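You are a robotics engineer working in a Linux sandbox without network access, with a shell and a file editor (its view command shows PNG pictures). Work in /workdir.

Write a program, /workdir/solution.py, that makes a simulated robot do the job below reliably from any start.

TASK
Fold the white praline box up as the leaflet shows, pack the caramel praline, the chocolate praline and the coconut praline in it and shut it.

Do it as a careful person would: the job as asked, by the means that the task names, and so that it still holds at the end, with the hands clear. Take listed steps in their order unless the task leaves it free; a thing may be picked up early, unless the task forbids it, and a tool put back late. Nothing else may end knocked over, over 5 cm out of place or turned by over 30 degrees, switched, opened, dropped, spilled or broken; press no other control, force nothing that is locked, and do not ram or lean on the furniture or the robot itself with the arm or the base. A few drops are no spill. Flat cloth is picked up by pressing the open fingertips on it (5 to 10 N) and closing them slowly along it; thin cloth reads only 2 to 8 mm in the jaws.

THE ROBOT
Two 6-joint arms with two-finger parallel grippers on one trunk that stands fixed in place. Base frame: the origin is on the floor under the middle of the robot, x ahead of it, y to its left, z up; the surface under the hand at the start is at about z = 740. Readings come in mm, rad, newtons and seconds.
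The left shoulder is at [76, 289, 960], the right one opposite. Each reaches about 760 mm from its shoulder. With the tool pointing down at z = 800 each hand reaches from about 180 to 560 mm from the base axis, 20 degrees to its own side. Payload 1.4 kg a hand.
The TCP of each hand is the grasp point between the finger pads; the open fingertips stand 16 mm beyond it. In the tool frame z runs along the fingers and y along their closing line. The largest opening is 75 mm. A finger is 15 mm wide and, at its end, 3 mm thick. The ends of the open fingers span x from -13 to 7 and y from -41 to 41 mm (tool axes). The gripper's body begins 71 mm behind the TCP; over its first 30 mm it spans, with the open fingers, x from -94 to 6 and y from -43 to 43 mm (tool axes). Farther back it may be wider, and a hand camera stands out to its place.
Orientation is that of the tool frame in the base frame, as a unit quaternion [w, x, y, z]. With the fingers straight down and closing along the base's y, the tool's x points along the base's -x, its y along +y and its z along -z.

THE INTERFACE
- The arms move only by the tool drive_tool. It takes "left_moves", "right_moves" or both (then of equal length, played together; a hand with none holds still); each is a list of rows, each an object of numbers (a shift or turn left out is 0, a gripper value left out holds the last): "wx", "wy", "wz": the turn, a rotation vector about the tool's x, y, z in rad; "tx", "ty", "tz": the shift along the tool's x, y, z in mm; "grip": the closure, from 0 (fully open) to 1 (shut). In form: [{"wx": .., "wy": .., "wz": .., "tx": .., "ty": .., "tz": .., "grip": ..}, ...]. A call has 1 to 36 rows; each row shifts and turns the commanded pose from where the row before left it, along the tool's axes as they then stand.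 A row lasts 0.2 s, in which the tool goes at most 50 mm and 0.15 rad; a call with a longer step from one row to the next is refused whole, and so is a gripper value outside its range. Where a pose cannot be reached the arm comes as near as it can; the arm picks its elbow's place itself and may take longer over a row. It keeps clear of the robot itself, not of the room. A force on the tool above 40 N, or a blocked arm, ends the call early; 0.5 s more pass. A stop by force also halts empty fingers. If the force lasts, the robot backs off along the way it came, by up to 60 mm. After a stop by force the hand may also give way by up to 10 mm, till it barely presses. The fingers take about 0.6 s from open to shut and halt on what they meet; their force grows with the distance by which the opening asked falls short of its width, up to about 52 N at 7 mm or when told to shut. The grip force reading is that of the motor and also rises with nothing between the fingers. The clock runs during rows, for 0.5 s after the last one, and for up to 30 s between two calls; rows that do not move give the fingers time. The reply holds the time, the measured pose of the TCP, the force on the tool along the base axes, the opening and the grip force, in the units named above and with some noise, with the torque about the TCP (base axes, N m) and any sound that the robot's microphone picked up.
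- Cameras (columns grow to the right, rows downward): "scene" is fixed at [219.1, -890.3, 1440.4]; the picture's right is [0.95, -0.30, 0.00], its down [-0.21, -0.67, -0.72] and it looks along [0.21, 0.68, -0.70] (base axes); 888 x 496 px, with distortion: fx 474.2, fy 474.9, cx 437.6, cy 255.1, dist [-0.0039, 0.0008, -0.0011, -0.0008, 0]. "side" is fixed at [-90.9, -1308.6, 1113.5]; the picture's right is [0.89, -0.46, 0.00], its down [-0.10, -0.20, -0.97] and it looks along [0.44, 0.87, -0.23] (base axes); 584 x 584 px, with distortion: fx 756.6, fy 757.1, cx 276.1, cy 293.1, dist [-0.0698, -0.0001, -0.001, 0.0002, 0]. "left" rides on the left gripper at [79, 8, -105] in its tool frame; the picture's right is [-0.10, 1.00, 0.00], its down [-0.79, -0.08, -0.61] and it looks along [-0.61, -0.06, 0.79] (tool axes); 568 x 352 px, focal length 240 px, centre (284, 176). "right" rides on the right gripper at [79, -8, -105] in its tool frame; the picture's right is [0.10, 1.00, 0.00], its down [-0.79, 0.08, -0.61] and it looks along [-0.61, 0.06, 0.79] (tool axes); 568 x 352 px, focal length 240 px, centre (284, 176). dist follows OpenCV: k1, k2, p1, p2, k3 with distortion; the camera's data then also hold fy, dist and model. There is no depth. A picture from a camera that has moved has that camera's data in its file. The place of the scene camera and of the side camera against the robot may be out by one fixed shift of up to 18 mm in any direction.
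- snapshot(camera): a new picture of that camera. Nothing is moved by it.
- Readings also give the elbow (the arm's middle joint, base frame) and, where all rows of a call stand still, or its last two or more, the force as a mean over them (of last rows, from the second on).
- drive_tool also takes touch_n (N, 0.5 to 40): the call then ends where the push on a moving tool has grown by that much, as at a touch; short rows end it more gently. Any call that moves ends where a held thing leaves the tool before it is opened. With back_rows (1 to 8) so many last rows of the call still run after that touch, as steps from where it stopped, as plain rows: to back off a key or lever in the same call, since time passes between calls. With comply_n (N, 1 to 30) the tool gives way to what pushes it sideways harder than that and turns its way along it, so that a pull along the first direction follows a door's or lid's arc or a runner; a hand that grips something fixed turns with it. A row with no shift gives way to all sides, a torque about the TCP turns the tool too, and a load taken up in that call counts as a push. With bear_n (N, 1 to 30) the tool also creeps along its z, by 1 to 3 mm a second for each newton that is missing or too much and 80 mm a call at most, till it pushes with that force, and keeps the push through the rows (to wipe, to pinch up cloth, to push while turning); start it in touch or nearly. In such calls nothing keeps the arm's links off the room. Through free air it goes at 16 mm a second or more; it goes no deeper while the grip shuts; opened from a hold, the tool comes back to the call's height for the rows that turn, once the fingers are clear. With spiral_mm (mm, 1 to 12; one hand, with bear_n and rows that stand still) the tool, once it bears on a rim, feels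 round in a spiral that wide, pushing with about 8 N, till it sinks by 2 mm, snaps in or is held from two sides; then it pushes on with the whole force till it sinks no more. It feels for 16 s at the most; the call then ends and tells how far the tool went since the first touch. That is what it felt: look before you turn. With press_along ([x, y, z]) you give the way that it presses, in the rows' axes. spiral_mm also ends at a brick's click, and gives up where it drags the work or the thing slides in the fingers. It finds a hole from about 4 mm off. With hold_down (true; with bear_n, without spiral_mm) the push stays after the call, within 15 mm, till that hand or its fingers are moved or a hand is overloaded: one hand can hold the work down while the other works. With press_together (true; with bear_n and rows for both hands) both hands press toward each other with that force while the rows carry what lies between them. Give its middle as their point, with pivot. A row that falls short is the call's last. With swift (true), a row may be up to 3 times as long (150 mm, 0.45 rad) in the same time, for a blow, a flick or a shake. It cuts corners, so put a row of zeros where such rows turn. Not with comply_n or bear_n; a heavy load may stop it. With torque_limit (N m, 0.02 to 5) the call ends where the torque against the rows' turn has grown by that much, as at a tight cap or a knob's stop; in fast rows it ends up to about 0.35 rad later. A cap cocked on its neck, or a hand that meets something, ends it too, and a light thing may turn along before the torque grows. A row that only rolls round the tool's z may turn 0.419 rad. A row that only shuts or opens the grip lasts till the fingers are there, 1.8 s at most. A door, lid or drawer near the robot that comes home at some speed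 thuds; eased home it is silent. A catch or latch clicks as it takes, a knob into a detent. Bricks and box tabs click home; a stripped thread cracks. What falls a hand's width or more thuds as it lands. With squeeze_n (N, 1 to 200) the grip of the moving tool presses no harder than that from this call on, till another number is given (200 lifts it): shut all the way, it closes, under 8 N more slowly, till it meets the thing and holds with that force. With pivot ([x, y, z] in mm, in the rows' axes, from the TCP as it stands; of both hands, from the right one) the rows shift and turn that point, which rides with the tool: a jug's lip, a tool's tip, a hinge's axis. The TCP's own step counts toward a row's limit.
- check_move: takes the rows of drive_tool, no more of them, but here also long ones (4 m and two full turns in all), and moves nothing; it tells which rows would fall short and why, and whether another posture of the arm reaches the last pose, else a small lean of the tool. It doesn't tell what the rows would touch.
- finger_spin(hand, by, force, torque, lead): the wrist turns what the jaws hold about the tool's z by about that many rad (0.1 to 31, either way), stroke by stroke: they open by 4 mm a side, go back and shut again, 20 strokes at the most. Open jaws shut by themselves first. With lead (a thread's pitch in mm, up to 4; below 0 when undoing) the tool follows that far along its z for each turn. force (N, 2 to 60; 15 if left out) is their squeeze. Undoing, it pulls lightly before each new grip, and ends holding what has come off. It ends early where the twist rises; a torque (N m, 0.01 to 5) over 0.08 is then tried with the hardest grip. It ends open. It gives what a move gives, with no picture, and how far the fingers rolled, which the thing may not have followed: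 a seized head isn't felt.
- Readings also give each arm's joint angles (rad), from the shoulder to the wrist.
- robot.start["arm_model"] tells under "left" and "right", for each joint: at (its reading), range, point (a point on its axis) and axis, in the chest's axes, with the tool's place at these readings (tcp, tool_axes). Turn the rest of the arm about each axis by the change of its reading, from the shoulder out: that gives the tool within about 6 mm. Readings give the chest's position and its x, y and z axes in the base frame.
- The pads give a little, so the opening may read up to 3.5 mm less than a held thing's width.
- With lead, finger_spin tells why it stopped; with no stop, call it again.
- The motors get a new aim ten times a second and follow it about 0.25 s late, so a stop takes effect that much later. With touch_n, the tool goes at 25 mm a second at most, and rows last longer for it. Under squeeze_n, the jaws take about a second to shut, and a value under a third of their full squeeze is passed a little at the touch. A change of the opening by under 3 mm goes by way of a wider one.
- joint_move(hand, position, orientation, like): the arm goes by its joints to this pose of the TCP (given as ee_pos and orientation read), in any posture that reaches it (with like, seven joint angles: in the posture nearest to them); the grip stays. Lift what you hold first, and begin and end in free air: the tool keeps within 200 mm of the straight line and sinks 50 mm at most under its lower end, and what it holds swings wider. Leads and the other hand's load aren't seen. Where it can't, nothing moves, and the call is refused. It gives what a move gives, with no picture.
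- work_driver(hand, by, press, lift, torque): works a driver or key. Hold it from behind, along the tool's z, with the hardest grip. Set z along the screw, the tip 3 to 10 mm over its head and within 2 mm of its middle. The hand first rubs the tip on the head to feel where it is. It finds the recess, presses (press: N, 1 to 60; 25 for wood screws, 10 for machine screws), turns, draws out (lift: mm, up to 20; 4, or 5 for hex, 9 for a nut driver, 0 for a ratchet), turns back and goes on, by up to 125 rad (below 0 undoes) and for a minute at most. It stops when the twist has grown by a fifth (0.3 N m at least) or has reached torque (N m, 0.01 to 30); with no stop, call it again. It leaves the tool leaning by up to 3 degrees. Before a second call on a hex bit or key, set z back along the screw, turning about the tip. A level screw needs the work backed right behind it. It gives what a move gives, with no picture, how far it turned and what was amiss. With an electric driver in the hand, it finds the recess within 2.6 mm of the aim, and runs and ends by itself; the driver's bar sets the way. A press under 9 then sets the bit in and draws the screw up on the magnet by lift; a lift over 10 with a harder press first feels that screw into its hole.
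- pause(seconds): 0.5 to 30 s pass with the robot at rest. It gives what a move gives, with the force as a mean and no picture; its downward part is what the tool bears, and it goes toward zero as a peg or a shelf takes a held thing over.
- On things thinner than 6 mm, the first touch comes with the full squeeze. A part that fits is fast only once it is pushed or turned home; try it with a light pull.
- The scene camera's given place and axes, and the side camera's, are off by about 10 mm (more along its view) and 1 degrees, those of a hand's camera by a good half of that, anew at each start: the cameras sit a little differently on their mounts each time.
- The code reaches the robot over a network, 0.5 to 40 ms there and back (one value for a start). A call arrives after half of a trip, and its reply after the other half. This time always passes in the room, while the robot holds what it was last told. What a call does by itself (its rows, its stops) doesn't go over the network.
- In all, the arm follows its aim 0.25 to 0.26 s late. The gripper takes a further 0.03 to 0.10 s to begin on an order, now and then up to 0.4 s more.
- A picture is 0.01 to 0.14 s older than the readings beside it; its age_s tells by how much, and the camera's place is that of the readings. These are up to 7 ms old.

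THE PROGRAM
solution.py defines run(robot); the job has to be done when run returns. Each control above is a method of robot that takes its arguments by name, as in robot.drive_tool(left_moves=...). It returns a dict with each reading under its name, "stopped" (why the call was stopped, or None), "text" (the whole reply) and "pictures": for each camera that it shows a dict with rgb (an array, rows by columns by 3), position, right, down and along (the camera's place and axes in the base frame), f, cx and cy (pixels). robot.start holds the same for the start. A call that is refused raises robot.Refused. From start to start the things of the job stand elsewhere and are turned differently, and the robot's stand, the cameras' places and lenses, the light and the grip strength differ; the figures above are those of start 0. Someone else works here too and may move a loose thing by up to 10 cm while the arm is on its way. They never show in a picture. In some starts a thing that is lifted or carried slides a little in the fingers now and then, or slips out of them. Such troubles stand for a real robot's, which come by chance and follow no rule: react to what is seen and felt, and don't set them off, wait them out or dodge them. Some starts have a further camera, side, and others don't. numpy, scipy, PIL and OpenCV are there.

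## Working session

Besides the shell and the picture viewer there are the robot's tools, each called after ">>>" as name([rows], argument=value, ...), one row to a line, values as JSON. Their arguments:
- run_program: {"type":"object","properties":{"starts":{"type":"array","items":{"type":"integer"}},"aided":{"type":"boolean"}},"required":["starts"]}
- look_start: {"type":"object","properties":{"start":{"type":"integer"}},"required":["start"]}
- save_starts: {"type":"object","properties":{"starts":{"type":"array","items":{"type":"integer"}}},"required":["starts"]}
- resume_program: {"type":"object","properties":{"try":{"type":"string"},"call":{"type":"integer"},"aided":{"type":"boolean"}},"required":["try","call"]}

Start 0 reads:
clock: 0.0
left_ee_pos: [323.0, 86.2, 953.8]
left_orientation: [0.003, 0.001, 1.0, -0.007]
left_force: [-0.5, 1.0, 0.3]
left_moment: [-0.02, -0.01, 0.0]
left_opening: 75.0
left_gripper_force: 0.0
left_joint angles: [0.606, 0.384, 0.0, 1.468, 1.276, 1.564, 0.604]
left_elbow: [159.4, 231.3, 1203.3]
right_ee_pos: [295.1, -153.9, 1024.7]
right_orientation: [0.002, -0.003, 1.0, 0.008]
right_force: [-0.5, 0.3, -0.3]
right_moment: [0.01, 0.0, 0.02]
right_opening: 75.1
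right_gripper_force: 0.1
right_joint angles: [0.476, 0.168, 0.0, 1.464, 1.497, 1.559, 0.469]
right_elbow: [120.2, -270.8, 1220.2]
chest position: [-0.0, 0.1, 960.2]
chest axes: [[1.0, 0.0004, 0.0], [-0.0004, 1.0, 0.0], [0.0, 0.0, 1.0]]
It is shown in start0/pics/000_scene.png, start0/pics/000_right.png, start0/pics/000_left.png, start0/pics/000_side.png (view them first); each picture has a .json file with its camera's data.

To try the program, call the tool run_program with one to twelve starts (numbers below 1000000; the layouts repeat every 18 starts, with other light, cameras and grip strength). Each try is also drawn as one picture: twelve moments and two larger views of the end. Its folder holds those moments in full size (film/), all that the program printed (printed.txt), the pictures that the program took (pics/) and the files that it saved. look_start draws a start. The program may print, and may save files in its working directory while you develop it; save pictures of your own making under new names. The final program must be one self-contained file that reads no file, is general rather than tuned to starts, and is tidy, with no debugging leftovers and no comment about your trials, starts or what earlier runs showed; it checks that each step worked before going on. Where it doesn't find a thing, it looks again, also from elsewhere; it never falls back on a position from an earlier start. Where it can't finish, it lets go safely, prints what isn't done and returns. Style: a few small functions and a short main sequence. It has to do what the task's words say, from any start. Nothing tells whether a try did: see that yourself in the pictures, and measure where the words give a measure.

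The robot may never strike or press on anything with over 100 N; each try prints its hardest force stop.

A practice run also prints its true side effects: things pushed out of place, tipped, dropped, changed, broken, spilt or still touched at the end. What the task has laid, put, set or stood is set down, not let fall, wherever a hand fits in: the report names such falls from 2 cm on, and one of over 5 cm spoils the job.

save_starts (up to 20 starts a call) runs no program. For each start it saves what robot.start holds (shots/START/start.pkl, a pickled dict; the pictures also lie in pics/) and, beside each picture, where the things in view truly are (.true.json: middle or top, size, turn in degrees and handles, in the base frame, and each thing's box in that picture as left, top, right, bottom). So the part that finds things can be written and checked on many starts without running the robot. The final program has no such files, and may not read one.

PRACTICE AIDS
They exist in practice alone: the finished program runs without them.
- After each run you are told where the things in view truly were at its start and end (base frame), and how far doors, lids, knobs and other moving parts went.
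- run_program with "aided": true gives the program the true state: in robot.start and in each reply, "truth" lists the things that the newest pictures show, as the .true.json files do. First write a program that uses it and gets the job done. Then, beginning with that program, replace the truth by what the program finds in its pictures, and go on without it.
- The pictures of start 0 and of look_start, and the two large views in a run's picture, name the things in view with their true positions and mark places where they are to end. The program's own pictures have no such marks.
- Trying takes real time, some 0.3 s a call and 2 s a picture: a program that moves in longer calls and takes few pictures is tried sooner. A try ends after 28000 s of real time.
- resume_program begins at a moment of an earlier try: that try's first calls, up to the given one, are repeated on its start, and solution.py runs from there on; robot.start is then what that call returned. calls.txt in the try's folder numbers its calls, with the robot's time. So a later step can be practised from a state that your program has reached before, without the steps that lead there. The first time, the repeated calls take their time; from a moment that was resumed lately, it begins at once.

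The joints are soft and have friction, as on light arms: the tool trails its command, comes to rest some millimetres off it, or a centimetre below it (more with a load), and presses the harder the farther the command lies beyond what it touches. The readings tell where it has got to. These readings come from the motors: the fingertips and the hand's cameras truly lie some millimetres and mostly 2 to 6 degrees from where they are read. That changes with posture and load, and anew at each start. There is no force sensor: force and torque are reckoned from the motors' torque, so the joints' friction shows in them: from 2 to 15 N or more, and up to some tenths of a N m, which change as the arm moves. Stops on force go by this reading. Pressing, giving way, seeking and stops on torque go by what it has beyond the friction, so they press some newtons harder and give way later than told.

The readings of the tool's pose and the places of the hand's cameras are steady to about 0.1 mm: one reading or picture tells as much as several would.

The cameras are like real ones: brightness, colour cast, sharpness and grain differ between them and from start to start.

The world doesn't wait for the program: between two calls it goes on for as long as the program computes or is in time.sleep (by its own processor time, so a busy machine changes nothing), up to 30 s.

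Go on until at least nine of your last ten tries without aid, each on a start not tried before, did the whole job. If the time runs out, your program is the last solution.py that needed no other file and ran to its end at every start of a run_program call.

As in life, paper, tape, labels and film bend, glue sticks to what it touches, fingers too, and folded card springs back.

```bash
cd /workdir; ls -laR . | head -50; cat start0/pics/*.json; nproc; free -g; python3 -V
```

```text
.:
total 16
drwxr-xr-x  4 agent agent 4096 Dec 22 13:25 .
drwxr-xr-x 22 root  root  4096 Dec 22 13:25 ..
drwxr-xr-x  2 agent agent 4096 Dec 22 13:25 pics
drwxr-xr-x  3 agent agent 4096 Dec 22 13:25 start0

./pics:
total 8
drwxr-xr-x 2 agent agent 4096 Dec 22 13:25 .
drwxr-xr-x 4 agent agent 4096 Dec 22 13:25 ..

./start0:
total 12
drwxr-xr-x 3 agent agent 4096 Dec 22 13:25 .
drwxr-xr-x 4 agent agent 4096 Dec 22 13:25 ..
drwxr-xr-x 2 agent agent 4096 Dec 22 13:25 pics

./start0/pics:
total 1560
drwxr-xr-x 2 agent agent   4096 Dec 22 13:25 .
drwxr-xr-x 3 agent agent   4096 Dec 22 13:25 ..
-rw-r--r-- 1 agent agent    195 Jan  1  1970 000_left.json
-rw-r--r-- 1 agent agent 272026 Jan  1  1970 000_left.png
-rw-r--r-- 1 agent agent    196 Jan  1  1970 000_right.json
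-rw-r--r-- 1 agent agent 289378 Jan  1  1970 000_right.png
-rw-r--r-- 1 agent agent    277 Jan  1  1970 000_scene.json
-rw-r--r-- 1 agent agent 553151 Jan  1  1970 000_scene.png
-rw-r--r-- 1 agent agent    276 Jan  1  1970 000_side.json
-rw-r--r-- 1 agent agent 448938 Jan  1  1970 000_side.png
{"position": [242.7, 95.2, 1058.5], "right": [0.0996, 0.9949, -0.0134], "down": [0.7829, -0.07, 0.6183], "along": [0.6143, -0.0721, -0.7859], "f": 239.8, "cx": 284.0, "cy": 176.0, "age_s": 0.088}{"position": [215.0, -164.5, 1129.9], "right": [-0.1032, 0.9946, 0.015], "down": [0.7844, 0.0722, 0.6161], "along": [0.6116, 0.0754, -0.7875], "f": 239.8, "cx": 284.0, "cy": 176.0, "age_s": 0.107}{"position": [219.1, -890.3, 1440.4], "right": [0.9545, -0.2983, 0.0], "down": [-0.2083, -0.6666, -0.7157], "along": [0.2135, 0.6831, -0.6984], "f": 474.2, "cx": 437.6, "cy": 255.1, "fy": 474.9, "dist": [-0.0039, 0.0008, -0.0011, -0.0008, 0], "model": "radial", "age_s": 0.075}{"position": [-90.9, -1308.6, 1113.5], "right": [0.8896, -0.4567, 0.0], "down": [-0.1037, -0.2019, -0.9739], "along": [0.4448, 0.8664, -0.227], "f": 756.6, "cx": 276.1, "cy": 293.1, "fy": 757.1, "dist": [-0.0698, -0.0001, -0.001, 0.0002, 0], "model": "radial", "age_s": 0.078}2
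               total        used        free      shared  buff/cache   available
Mem:               3           0           3           0           0           3
Swap:              0           0           0
Python 3.13.15
```

View /workdir/start0/pics/000_scene.png

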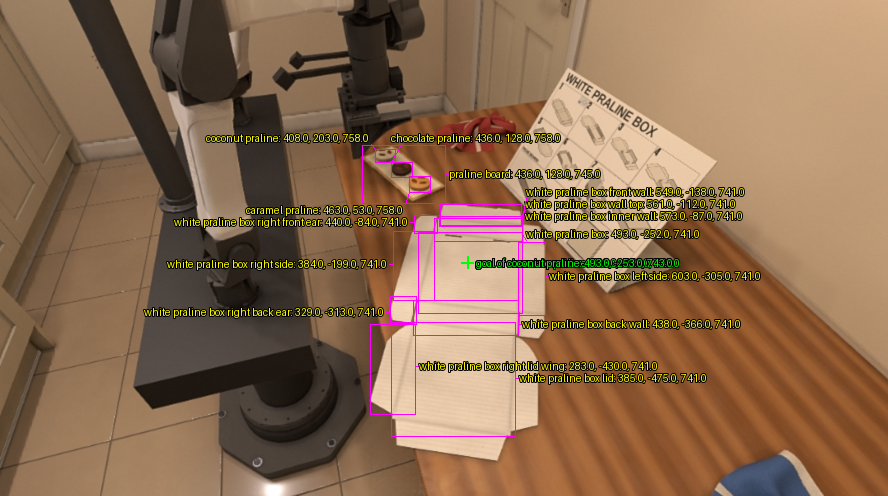

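View /workdir/start0/pics/000_right.png

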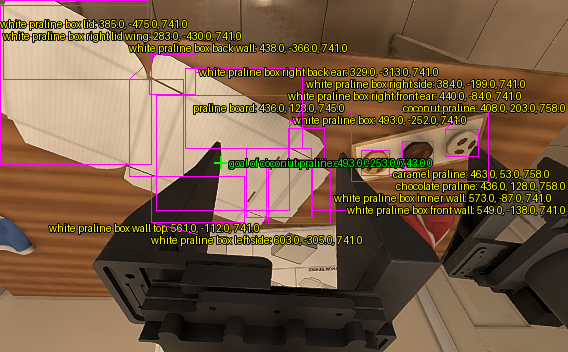

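View /workdir/start0/pics/000_left.png

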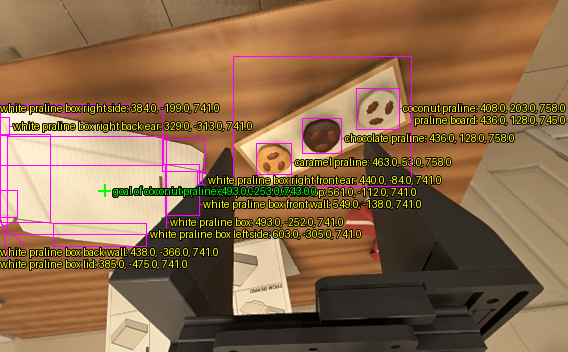

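View /workdir/start0/pics/000_side.png

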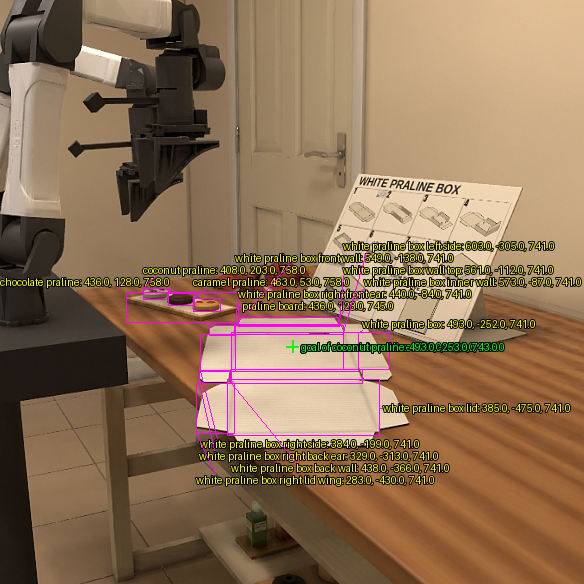

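>>> save_starts(starts=[0,1,2,3,4,5,6,7,8,9,10,11,12,13,14,15,16,17])

```text
shots/0: start.pkl, pics/000_scene.true.json, pics/000_right.true.json, pics/000_left.true.json, pics/000_side.true.json
shots/1: start.pkl, pics/000_scene.true.json, pics/000_right.true.json, pics/000_left.true.json, pics/000_side.true.json
shots/2: start.pkl, pics/000_scene.true.json, pics/000_right.true.json, pics/000_left.true.json, pics/000_side.true.json
shots/3: start.pkl, pics/000_scene.true.json, pics/000_right.true.json, pics/000_left.true.json, pics/000_side.true.json
shots/4: start.pkl, pics/000_scene.true.json, pics/000_right.true.json, pics/000_left.true.json, pics/000_side.true.json
shots/5: start.pkl, pics/000_scene.true.json, pics/000_right.true.json, pics/000_left.true.json, pics/000_side.true.json
shots/6: start.pkl, pics/000_scene.true.json, pics/000_right.true.json, pics/000_left.true.json, pics/000_side.true.json
shots/7: start.pkl, pics/000_scene.true.json, pics/000_right.true.json, pics/000_left.true.json, pics/000_side.true.json
shots/8: start.pkl, pics/000_scene.true.json, pics/000_right.true.json, pics/000_left.true.json, pics/000_side.true.json
shots/9: start.pkl, pics/000_scene.true.json, pics/000_right.true.json, pics/000_left.true.json, pics/000_side.true.json
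shots/10: start.pkl, pics/000_scene.true.json, pics/000_right.true.json, pics/000_left.true.json, pics/000_side.true.json
shots/11: start.pkl, pics/000_scene.true.json, pics/000_right.true.json, pics/000_left.true.json, pics/000_side.true.json
shots/12: start.pkl, pics/000_scene.true.json, pics/000_right.true.json, pics/000_left.true.json, pics/000_side.true.json
shots/13: start.pkl, pics/000_scene.true.json, pics/000_right.true.json, pics/000_left.true.json, pics/000_side.true.json
shots/14: start.pkl, pics/000_scene.true.json, pics/000_right.true.json, pics/000_left.true.json, pics/000_side.true.json
shots/15: start.pkl, pics/000_scene.true.json, pics/000_right.true.json, pics/000_left.true.json, pics/000_side.true.json
shots/16: start.pkl, pics/000_scene.true.json, pics/000_right.true.json, pics/000_left.true.json, pics/000_side.true.json
shots/17: start.pkl, pics/000_scene.true.json, pics/000_right.true.json, pics/000_left.true.json, pics/000_side.true.json
```

```bash
cd /workdir; ls shots/0/pics; cat shots/0/pics/000_scene.true.json; echo; python3 -c "
import pickle
d=pickle.load(open('shots/0/start.pkl','rb'))
for k,v in d.items():
    if k=='pictures':
        for c,p in v.items(): print(c,{a:(b if a!='rgb' else b.shape) for a,b in p.items()})
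    else: print(k,v)
"; pip list 2>/dev/null
```

```text
000_left.json
000_left.png
000_left.true.json
000_right.json
000_right.png
000_right.true.json
000_scene.json
000_scene.png
000_scene.true.json
000_side.json
000_side.png
000_side.true.json
{"time_s": 0.0, "things": [{"name": "white praline box", "centre": [493.0, -252.0, 741.0], "size": [193.0, 203.0, 3.0], "yaw": 154.0, "tilt": 0, "foot_top_z": [740.0, 743.0], "box": [418, 232, 522, 313]}, {"name": "caramel praline", "centre": [463.0, 53.0, 758.0], "size": [54.0, 52.0, 17.0], "yaw": -160.0, "tilt": 0, "foot_top_z": [750.0, 767.0], "box": [409, 176, 430, 192]}, {"name": "white praline box inside", "top": [493.0, -253.0, 743.0], "size": [166.0, 166.0], "yaw": 154.0}, {"name": "chocolate praline", "centre": [436.0, 128.0, 758.0], "size": [54.0, 52.0, 17.0], "yaw": -120.0, "tilt": 0, "foot_top_z": [750.0, 767.0], "box": [391, 162, 412, 177]}, {"name": "coconut praline", "centre": [408.0, 203.0, 758.0], "size": [54.0, 52.0, 17.0], "yaw": -80.0, "tilt": 0, "foot_top_z": [750.0, 767.0], "box": [375, 149, 395, 162]}, {"name": "praline board", "centre": [436.0, 128.0, 745.0], "size": [100.0, 240.0, 10.0], "yaw": 20.0, "tilt": 0, "foot_top_z": [740.0, 750.0], "box": [362, 145, 445, 203]}, {"name": "white praline box right front ear", "centre": [440.0, -84.0, 741.0], "handles": [[453.0, -66.0, 741.0]], "moves": "turns", "axis": [0.9, -0.44, 0.0], "pivot": [426.0, -110.0, 741.0], "now": -0.0, "shut_open": [90.0, 0.0], "box": [414, 215, 437, 233]}, {"name": "white praline box right side", "centre": [384.0, -199.0, 741.0], "moves": "turns", "axis": [0.44, 0.9, 0.0], "pivot": [407.0, -210.0, 741.0], "now": 0.0, "shut_open": [90.0, 0.0], "box": [393, 231, 434, 300]}, {"name": "white praline box right back ear", "centre": [329.0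, -313.0, 741.0], "handles": [[324.0, -334.0, 741.0]], "moves": "turns", "axis": [-0.9, 0.44, 0.0], "pivot": [341.0, -287.0, 741.0], "now": 0.0, "shut_open": [90.0, 0.0], "box": [390, 296, 416, 324]}, {"name": "white praline box inner wall", "centre": [573.0, -87.0, 741.0], "handles": [[580.0, -72.0, 741.0]], "moves": "turns", "axis": [0.9, -0.44, 0.0], "pivot": [562.0, -109.0, 741.0], "now": 0.0, "shut_open": [90.0, 0.0], "box": [440, 204, 521, 225]}, {"name": "white praline box wall top", "centre": [561.0, -112.0, 741.0], "moves": "turns", "axis": [0.9, -0.44, 0.0], "pivot": [559.0, -115.0, 741.0], "now": -0.0, "shut_open": [90.0, 0.0], "box": [439, 216, 521, 226]}, {"name": "white praline box front wall", "centre": [549.0, -138.0, 741.0], "moves": "turns", "axis": [0.9, -0.44, 0.0], "pivot": [538.0, -160.0, 741.0], "now": -0.0, "shut_open": [90.0, 0.0], "box": [434, 218, 522, 241]}, {"name": "white praline box back wall", "centre": [438.0, -366.0, 741.0], "moves": "turns", "axis": [-0.9, 0.44, 0.0], "pivot": [449.0, -343.0, 741.0], "now": -0.0, "shut_open": [90.0, 0.0], "box": [413, 300, 518, 335]}, {"name": "white praline box right lid wing", "centre": [283.0, -430.0, 741.0], "handles": [[265.0, -434.0, 741.0]], "moves": "turns", "axis": [0.44, 0.9, 0.0], "pivot": [302.0, -435.0, 741.0], "now": 0.0, "shut_open": [90.0, 0.0], "box": [370, 324, 415, 414]}, {"name": "white praline box lid", "centre": [385.0, -475.0, 741.0], "moves": "turns", "axis": [-0.9, 0.44, 0.0], "pivot": [427.0, -388.0, 741.0], "now": 0.0, "shut_open": [90.0, 0.0], "box": [391, 322, 515, 436]}, {"name": "white praline box left side", "centre": [603.0, -305.0, 741.0], "moves": "turns", "axis": [-0.44, -0.9, 0.0], "pivot": [580.0, -294.0, 741.0], "now": 0.0, "shut_open": [90.0, 0.0], "box": [518, 242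, 545, 315]}]}
stopped None
text clock: 0.0
left_ee_pos: [323.0, 86.2, 953.8]
left_orientation: [0.003, 0.001, 1.0, -0.007]
left_force: [-0.5, 1.0, 0.3]
left_moment: [-0.02, -0.01, 0.0]
left_opening: 75.0
left_gripper_force: 0.0
left_joint angles: [0.606, 0.384, 0.0, 1.468, 1.276, 1.564, 0.604]
left_elbow: [159.4, 231.3, 1203.3]
right_ee_pos: [295.1, -153.9, 1024.7]
right_orientation: [0.002, -0.003, 1.0, 0.008]
right_force: [-0.5, 0.3, -0.3]
right_moment: [0.01, 0.0, 0.02]
right_opening: 75.1
right_gripper_force: 0.1
right_joint angles: [0.476, 0.168, 0.0, 1.464, 1.497, 1.559, 0.469]
right_elbow: [120.2, -270.8, 1220.2]
chest position: [-0.0, 0.1, 960.2]
chest axes: [[1.0, 0.0004, 0.0], [-0.0004, 1.0, 0.0], [0.0, 0.0, 1.0]]
clock 0.0
left_ee_pos [323.0, 86.2, 953.8]
left_orientation [0.003, 0.001, 1.0, -0.007]
left_force [-0.5, 1.0, 0.3]
left_moment [-0.02, -0.01, 0.0]
left_opening 75.0
left_gripper_force 0.0
left_joint angles [0.606, 0.384, 0.0, 1.468, 1.276, 1.564, 0.604]
left_elbow [159.4, 231.3, 1203.3]
right_ee_pos [295.1, -153.9, 1024.7]
right_orientation [0.002, -0.003, 1.0, 0.008]
right_force [-0.5, 0.3, -0.3]
right_moment [0.01, 0.0, 0.02]
right_opening 75.1
right_gripper_force 0.1
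right_joint angles [0.476, 0.168, 0.0, 1.464, 1.497, 1.559, 0.469]
right_elbow [120.2, -270.8, 1220.2]
chest position [-0.0, 0.1, 960.2]
chest axes [[1.0, 0.0004, 0.0], [-0.0004, 1.0, 0.0], [0.0, 0.0, 1.0]]
scene {'position': array([ 219.1, -890.3, 1440.4]), 'right': array([ 0.9545, -0.2983,  0.    ]), 'down': array([-0.2083, -0.6666, -0.7157]), 'along': array([ 0.2135,  0.6831, -0.6984]), 'f': 474.2, 'cx': 437.6, 'cy': 255.1, 'fy': 474.9, 'dist': array([-0.0039,  0.0008, -0.0011, -0.0008,  0.    ]), 'model': 'radial', 'age_s': 0.075, 'rgb': (496, 888, 3)}
right {'position': array([ 215. , -164.5, 1129.9]), 'right': array([-0.1032,  0.9946,  0.015 ]), 'down': array([0.7844, 0.0722, 0.6161]), 'along': array([ 0.6116,  0.0754, -0.7875]), 'f': 239.8, 'cx': 284.0, 'cy': 176.0, 'age_s': 0.107, 'rgb': (352, 568, 3)}
left {'position': array([ 242.7,   95.2, 1058.5]), 'right': array([ 0.0996,  0.9949, -0.0134]), 'down': array([ 0.7829, -0.07  ,  0.6183]), 'along': array([ 0.6143, -0.0721, -0.7859]), 'f': 239.8, 'cx': 284.0, 'cy': 176.0, 'age_s': 0.088, 'rgb': (352, 568, 3)}
side {'position': array([  -90.9, -1308.6,  1113.5]), 'right': array([ 0.8896, -0.4567,  0.    ]), 'down': array([-0.1037, -0.2019, -0.9739]), 'along': array([ 0.4448,  0.8664, -0.227 ]), 'f': 756.6, 'cx': 276.1, 'cy': 293.1, 'fy': 757.1, 'dist': array([-0.0698, -0.0001, -0.001 ,  0.0002,  0.    ]), 'model': 'radial', 'age_s': 0.078, 'rgb': (584, 584, 3)}
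arm_model {'left': {'at': [0.60545, 0.3838, 0.0, 1.46817, 1.27618, 1.56364, 0.60353], 'range': [[-2.58309, 3.01942], [-1.53589, 2.05949], [0.0, 0.0], [0.03491, 3.05433], [-1.53589, 1.53589], [0.03491, 3.10669], [-2.05949, 2.05949]], 'point': [[60.0, 300.0, -40.9], [76.4, 288.6, 0.0], [76.4, 288.6, 0.0], [157.7, 232.3, 244.8], [364.9, 88.9, 234.5], [398.3, 65.9, 161.0], [366.0, 87.9, 125.2]], 'axis': [[0.0, 0.0, -1.0], [0.5691, 0.8223, 0.0], [0.0, 0.0, 0.0], [0.5691, 0.8223, 0.0], [0.5691, 0.8223, 0.0], [0.8222, -0.5691, 0.0136], [-0.007, 0.0137, 0.9999]], 'slides': [False, False, False, False, False, False, False], 'tcp': [322.9, 86.2, -6.1], 'tool_axes': [[-1.0, 0.0018, -0.0071], [0.0019, 0.9999, -0.0136], [0.007, -0.0137, -0.9999]]}, 'right': {'at': [0.47595, 0.16808, 0.0, 1.46451, 1.49819, 1.5584, 0.46984], 'range': [[-2.58309, 3.01942], [-1.53589, 2.05949], [0.0, 0.0], [0.03491, 3.05433], [-1.53589, 1.53589], [0.03491, 3.10669], [-2.05949, 2.05949]], 'point': [[60.0, -300.0, -40.9], [77.8, -290.8, 0.0], [77.8, -290.8, 0.0], [117.0, -270.6, 260.3], [337.7, -156.9, 305.0], [373.5, -138.4, 231.5], [338.5, -156.0, 195.7]], 'axis': [[0.0, 0.0, 1.0], [-0.4581, 0.8889, 0.0], [0.0, 0.0, 0.0], [-0.4581, 0.8889, 0.0], [-0.4581, 0.8889, 0.0], [-0.8888, -0.4581, -0.0107], [0.0038, 0.0159, -0.9999]], 'slides': [False, False, False, False, False, False, False], 'tcp': [295.0, -154.1, 64.6], 'tool_axes': [[-1.0, -0.0061, -0.0039], [-0.0062, 0.9999, 0.0159], [0.0038, 0.0159, -0.9999]]}}
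```

```bash
cd /workdir; mkdir -p view; python3 -c "
import cv2,numpy as np
for j in range(3):
    ims=[cv2.imread(f'shots/{i}/pics/000_scene.png') for i in range(j*6,j*6+6)]
    print([im.shape for im in ims])
    out=[]
    for i,im in enumerate(ims):
        c=np.zeros((620,900,3),np.uint8); s=min(900/im.shape[1],620/im.shape[0]); im=cv2.resize(im,None,fx=s,fy=s); c[:im.shape[0],:im.shape[1]]=im[:620,:900]; cv2.putText(c,str(j*6+i),(10,30),0,1,(0,255,0),2); out.append(c)
    cv2.imwrite(f'view/scenes{j}.png',np.vstack([np.hstack(out[k:k+2]) for k in (0,2,4)]))
"
```

```text
[(496, 888, 3), (496, 888, 3), (496, 888, 3), (496, 888, 3), (496, 888, 3), (496, 888, 3)]
[(496, 888, 3), (496, 888, 3), (496, 888, 3), (496, 888, 3), (496, 888, 3), (496, 888, 3)]
[(496, 888, 3), (496, 888, 3), (496, 888, 3), (496, 888, 3), (496, 888, 3), (496, 888, 3)]
```

View /workdir/view/scenes0.png

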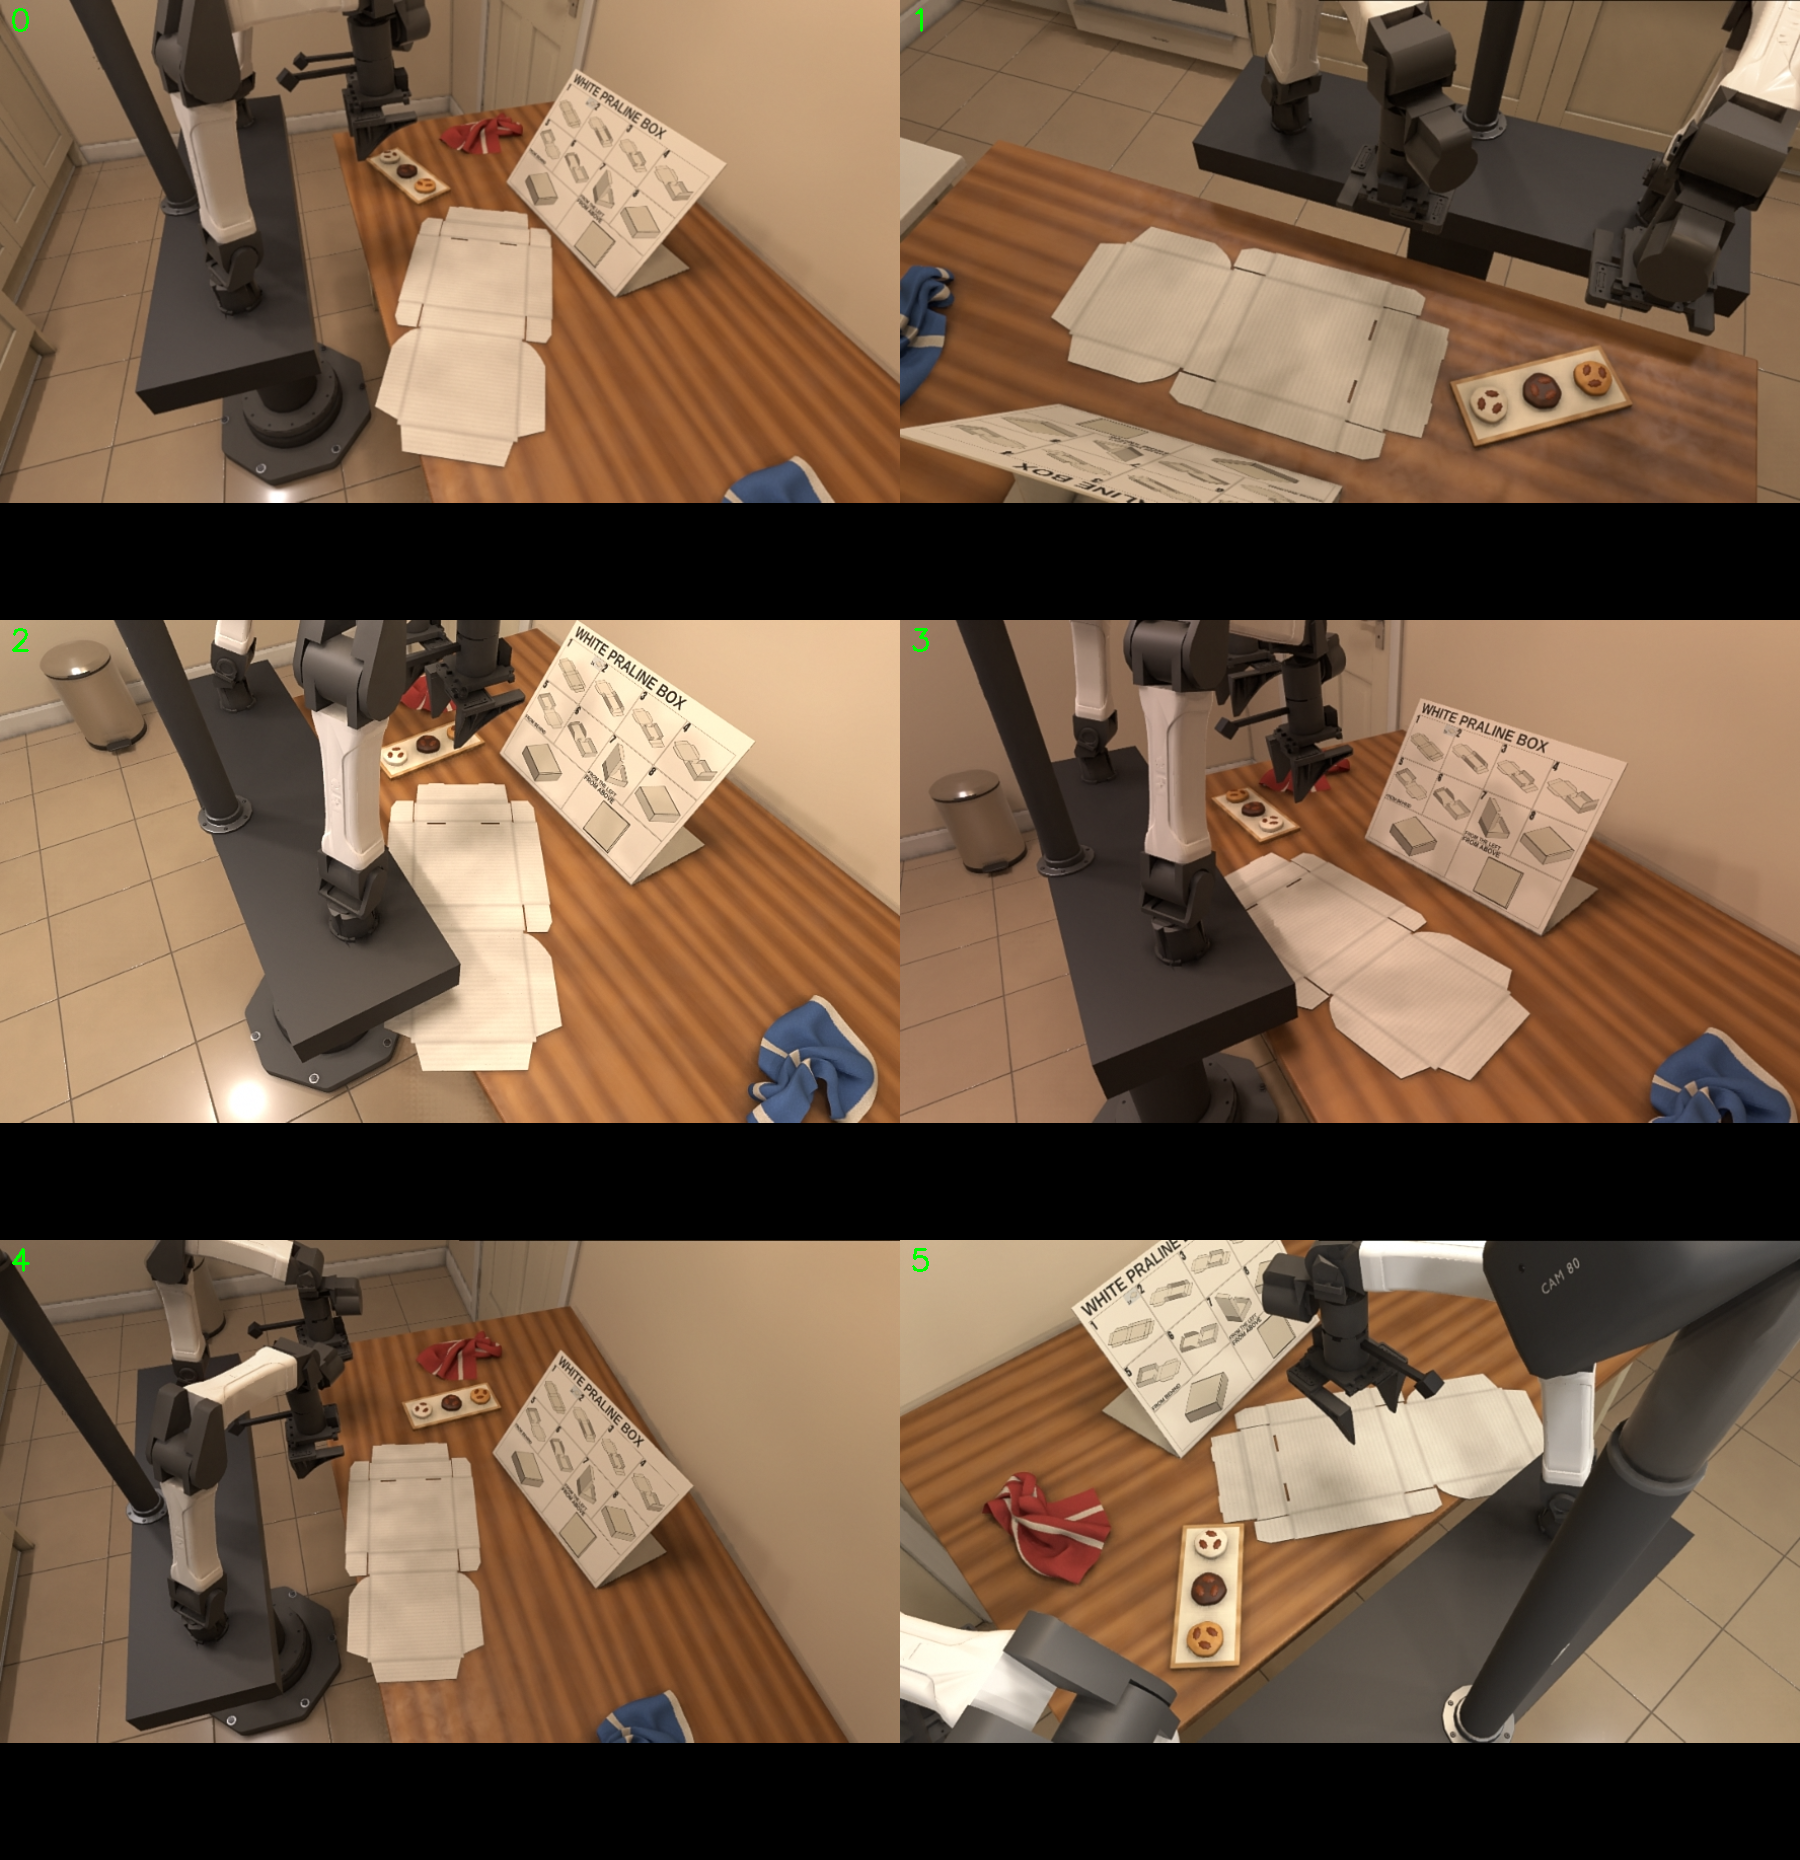

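```bash
cd /workdir; python3 -c "
import json,glob,pickle
for i in range(18):
    T={}
    for f in glob.glob(f'shots/{i}/pics/*.true.json'):
        for t in json.load(open(f))['things']: T[t['name']]=t
    d=pickle.load(open(f'shots/{i}/start.pkl','rb'))
    b=T['white praline box']
    print(i,b['centre'],b['size'],b['yaw'],'| board',T['praline board']['centre'],T['praline board']['yaw'],[ (T[n+' praline']['centre'][:2]) for n in ('caramel','chocolate','coconut') if n+' praline' in T], T['caramel praline']['size'], d['pictures']['scene']['position'], 'side' in d['pictures'], d['chest position'])
    if i==0: print(list(T))
"; python3 -c "
import importlib.metadata as m
print(sorted((d.metadata['Name'],d.version) for d in m.distributions()))"; which gcc g++ cc
```

```text
0 [493.0, -252.0, 741.0] [193.0, 203.0, 3.0] 154.0 | board [436.0, 128.0, 745.0] 20.0 [[463.0, 53.0], [436.0, 128.0], [408.0, 203.0]] [54.0, 52.0, 17.0] [ 219.1 -890.3 1440.4] True [-0.0, 0.1, 960.2]
['white praline box', 'caramel praline', 'white praline box inside', 'chocolate praline', 'coconut praline', 'praline board', 'white praline box right front ear', 'white praline box right side', 'white praline box right back ear', 'white praline box inner wall', 'white praline box wall top', 'white praline box front wall', 'white praline box back wall', 'white praline box right lid wing', 'white praline box lid', 'white praline box left side']
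1 [390.0, -150.0, 741.0] [193.0, 203.0, 3.0] -177.0 | board [352.0, 202.0, 745.0] -145.0 [[306.0, 267.0], [352.0, 202.0], [397.0, 136.0]] [54.0, 52.0, 17.0] [ 835.5   99.  1631.8] True [-0.2, -0.1, 960.1]
2 [312.0, -199.0, 741.0] [193.0, 203.0, 3.0] 152.0 | board [401.0, 118.0, 745.0] 92.0 [[481.0, 121.0], [401.0, 118.0], [321.0, 115.0]] [54.0, 52.0, 17.0] [ -33. -734. 1507.] True [0.0, 0.0, 960.0]
3 [288.0, -202.0, 741.0] [193.0, 203.0, 3.0] -164.0 | board [346.0, 187.0, 745.0] -174.0 [[338.0, 266.0], [346.0, 187.0], [355.0, 107.0]] [54.0, 52.0, 17.0] [ -24.3 -887.5 1359.5] True [0.0, 0.2, 960.0]
4 [483.0, -75.0, 741.0] [193.0, 203.0, 3.0] 168.0 | board [662.0, 227.0, 745.0] 94.0 [[741.0, 232.0], [662.0, 227.0], [582.0, 222.0]] [54.0, 52.0, 17.0] [ 327.4 -840.5 1859.3] True [-0.1, -0.1, 960.0]
[('PyOpenGL', '3.1.10'), ('absl-py', '2.2.2'), ('etils', '1.12.0'), ('fsspec', '2024.12.0'), ('glfw', '2.10.0'), ('importlib_resources', '6.4.4'), ('mujoco', '3.10.0'), ('numpy', '2.3.5'), ('opencv-python-headless', '4.12.0.88'), ('pillow', '12.3.0'), ('scipy', '1.16.1'), ('typing_extensions', '4.15.0'), ('zipp', '3.21.0')]Traceback (most recent call last):
  File "<string>", line 9, in <module>
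    print(i,b['centre'],b['size'],b['yaw'],'| board',T['praline board']['centre'],T['praline board']['yaw'],[ (T[n+' praline']['centre'][:2]) for n in ('caramel','chocolate','coconut') if n+' praline' in T], T['caramel praline']['size'], d['pictures']['scene']['position'], 'side' in d['pictures'], d['chest position'])
                                                     ~^^^^^^^^^^^^^^^^^
KeyError: 'praline board'
which: no gcc in (/usr/local/sbin:/usr/local/bin:/usr/sbin:/usr/bin:/sbin:/bin)
which: no g++ in (/usr/local/sbin:/usr/local/bin:/usr/sbin:/usr/bin:/sbin:/bin)
which: no cc in (/usr/local/sbin:/usr/local/bin:/usr/sbin:/usr/bin:/sbin:/bin)
```

```bash
cd /workdir; python3 -c "
import json,glob,pickle
names=set()
for i in range(18):
    T={}
    for f in glob.glob(f'shots/{i}/pics/*.true.json'):
        for t in json.load(open(f))['things']: T[t['name']]=t
    d=pickle.load(open(f'shots/{i}/start.pkl','rb'))
    b=T['white praline box']
    names|=set(T)
    print(i,b['centre'],b['size'][:2],b['yaw'],'|',[ (T[n+' praline']['centre'][:2]) for n in ('caramel','chocolate','coconut') if n+' praline' in T], d['pictures']['scene']['position'], 'side' in d['pictures'], d['left_ee_pos'],d['right_ee_pos'])
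print(names)
"; python3 -c "
import cv2,numpy as np
ims=[cv2.imread(f'shots/{i}/pics/000_scene.png') for i in range(6,18)]
out=[]
for i,im in enumerate(ims):
    im=cv2.resize(im,(666,372),interpolation=cv2.INTER_AREA); cv2.putText(im,str(6+i),(10,30),0,1,(0,255,0),2); out.append(im)
cv2.imwrite('view/s.png',np.vstack([np.hstack(out[k:k+3]) for k in (0,3,6,9)]))
"
```

```text
0 [493.0, -252.0, 741.0] [193.0, 203.0] 154.0 | [[463.0, 53.0], [436.0, 128.0], [408.0, 203.0]] [ 219.1 -890.3 1440.4] True [323.0, 86.2, 953.8] [295.1, -153.9, 1024.7]
1 [390.0, -150.0, 741.0] [193.0, 203.0] -177.0 | [[306.0, 267.0], [352.0, 202.0], [397.0, 136.0]] [ 835.5   99.  1631.8] True [309.4, 245.2, 995.5] [269.5, -50.3, 983.1]
2 [312.0, -199.0, 741.0] [193.0, 203.0] 152.0 | [[481.0, 121.0], [401.0, 118.0], [321.0, 115.0]] [ -33. -734. 1507.] True [320.7, 99.4, 953.4] [300.3, -144.4, 1014.2]
3 [288.0, -202.0, 741.0] [193.0, 203.0] -164.0 | [[338.0, 266.0], [346.0, 187.0], [355.0, 107.0]] [ -24.3 -887.5 1359.5] True [303.9, 137.7, 1020.2] [312.4, -113.9, 953.4]
4 [483.0, -75.0, 741.0] [193.0, 203.0] 168.0 | [[741.0, 232.0], [662.0, 227.0], [582.0, 222.0]] [ 327.4 -840.5 1859.3] True [326.5, 221.1, 952.2] [269.5, -33.0, 954.0]
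5 [434.0, -189.0, 741.0] [193.0, 203.0] 151.0 | [[306.0, 178.0], [368.0, 127.0], [430.0, 77.0]] [ -93.9  264.5 1696. ] True [271.2, 446.2, 970.9] [306.4, -134.4, 998.0]
6 [424.0, -199.0, 741.0] [193.0, 203.0] 153.0 | [[424.0, 173.0], [362.0, 123.0], [300.0, 72.0]] [-167.5  300.1 1385.5] True [356.4, 176.4, 953.3] [294.7, -157.1, 977.8]
7 [386.0, -9.0, 741.0] [193.0, 203.0] 172.0 | [[342.0, 279.0], [419.0, 259.0], [497.0, 239.0]] [-586.8 1484.4 2070. ] True [301.5, 259.1, 987.2] [272.8, -11.1, 954.1]
8 [498.0, -171.0, 741.0] [193.0, 203.0] 158.0 | [[420.0, 169.0], [498.0, 186.0], [577.0, 203.0]] [ 269.9 -699.4 1627.9] True [248.9, 480.3, 985.3] [307.7, -128.0, 974.2]
9 [430.0, -209.0, 741.0] [193.0, 203.0] -152.0 | [[390.0, 89.0], [470.0, 90.0], [550.0, 90.0]] [ 247.  -999.2 1344.1] True [319.3, 95.6, 953.9] [346.5, -191.0, 953.2]
10 [467.0, -289.0, 741.0] [193.0, 203.0] -170.0 | [[446.0, 72.0], [526.0, 61.0], [605.0, 49.0]] [  60.3  661.2 1962.3] True [286.5, 429.2, 1003.7] [334.3, -256.9, 952.8]
11 [497.0, -98.0, 741.0] [193.0, 203.0] 177.0 | [[500.0, 341.0], [516.0, 262.0], [531.0, 184.0]] [  156.  -1063.7  1587.2] True [287.7, 565.7, 955.3] [324.0, -85.6, 953.4]
12 [491.0, -151.0, 741.0] [193.0, 203.0] 165.0 | [[504.0, 151.0], [431.0, 183.0], [358.0, 215.0]] [ 268.5 -654.  1651.6] True [319.8, 532.8, 953.6] [262.0, -72.9, 976.0]
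13 [404.0, -51.0, 741.0] [193.0, 203.0] 179.0 | [[478.0, 294.0], [398.0, 289.0], [318.0, 283.0]] [  392.9 -1088.1  1531.9] True [347.9, 291.5, 952.4] [269.3, -34.9, 954.0]
14 [473.0, -218.0, 741.0] [193.0, 203.0] 176.0 | [[485.0, 287.0], [482.0, 208.0], [480.0, 128.0]] [  -61.2 -1346.9  1982.8] True [331.6, 519.8, 954.2] [356.5, -169.9, 953.5]
15 [421.0, -200.0, 741.0] [193.0, 203.0] 170.0 | [[366.0, 266.0], [325.0, 197.0], [283.0, 129.0]] [ -58.4 -836.7 1392.1] True [309.7, 123.4, 954.0] [258.3, -87.0, 1000.6]
16 [393.0, -98.0, 741.0] [193.0, 203.0] 150.0 | [[308.0, 348.0], [296.0, 269.0], [283.0, 190.0]] [-264.3 -923.2 1639.9] True [340.8, 206.1, 953.4] [258.5, -74.6, 992.5]
17 [444.0, -284.0, 741.0] [193.0, 203.0] 162.0 | [[339.0, 197.0], [346.0, 117.0], [353.0, 38.0]] [  123.1 -1115.4  1763.8] True [268.4, 47.2, 954.2] [356.8, -256.6, 953.3]
{'white praline box left front ear', 'white praline box inner wall', 'white praline box lid', 'white praline box back wall', 'chocolate praline', 'white praline box left back ear', 'white praline box right lid wing', 'white praline box inside', 'white praline box right front ear', 'praline box leaflet', 'caramel praline', 'white praline box right back ear', 'white praline box', 'white praline box left side', 'white praline box front wall', 'white praline box wall top', 'white praline box right side', 'praline board', 'coconut praline', 'red napkin'}
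```

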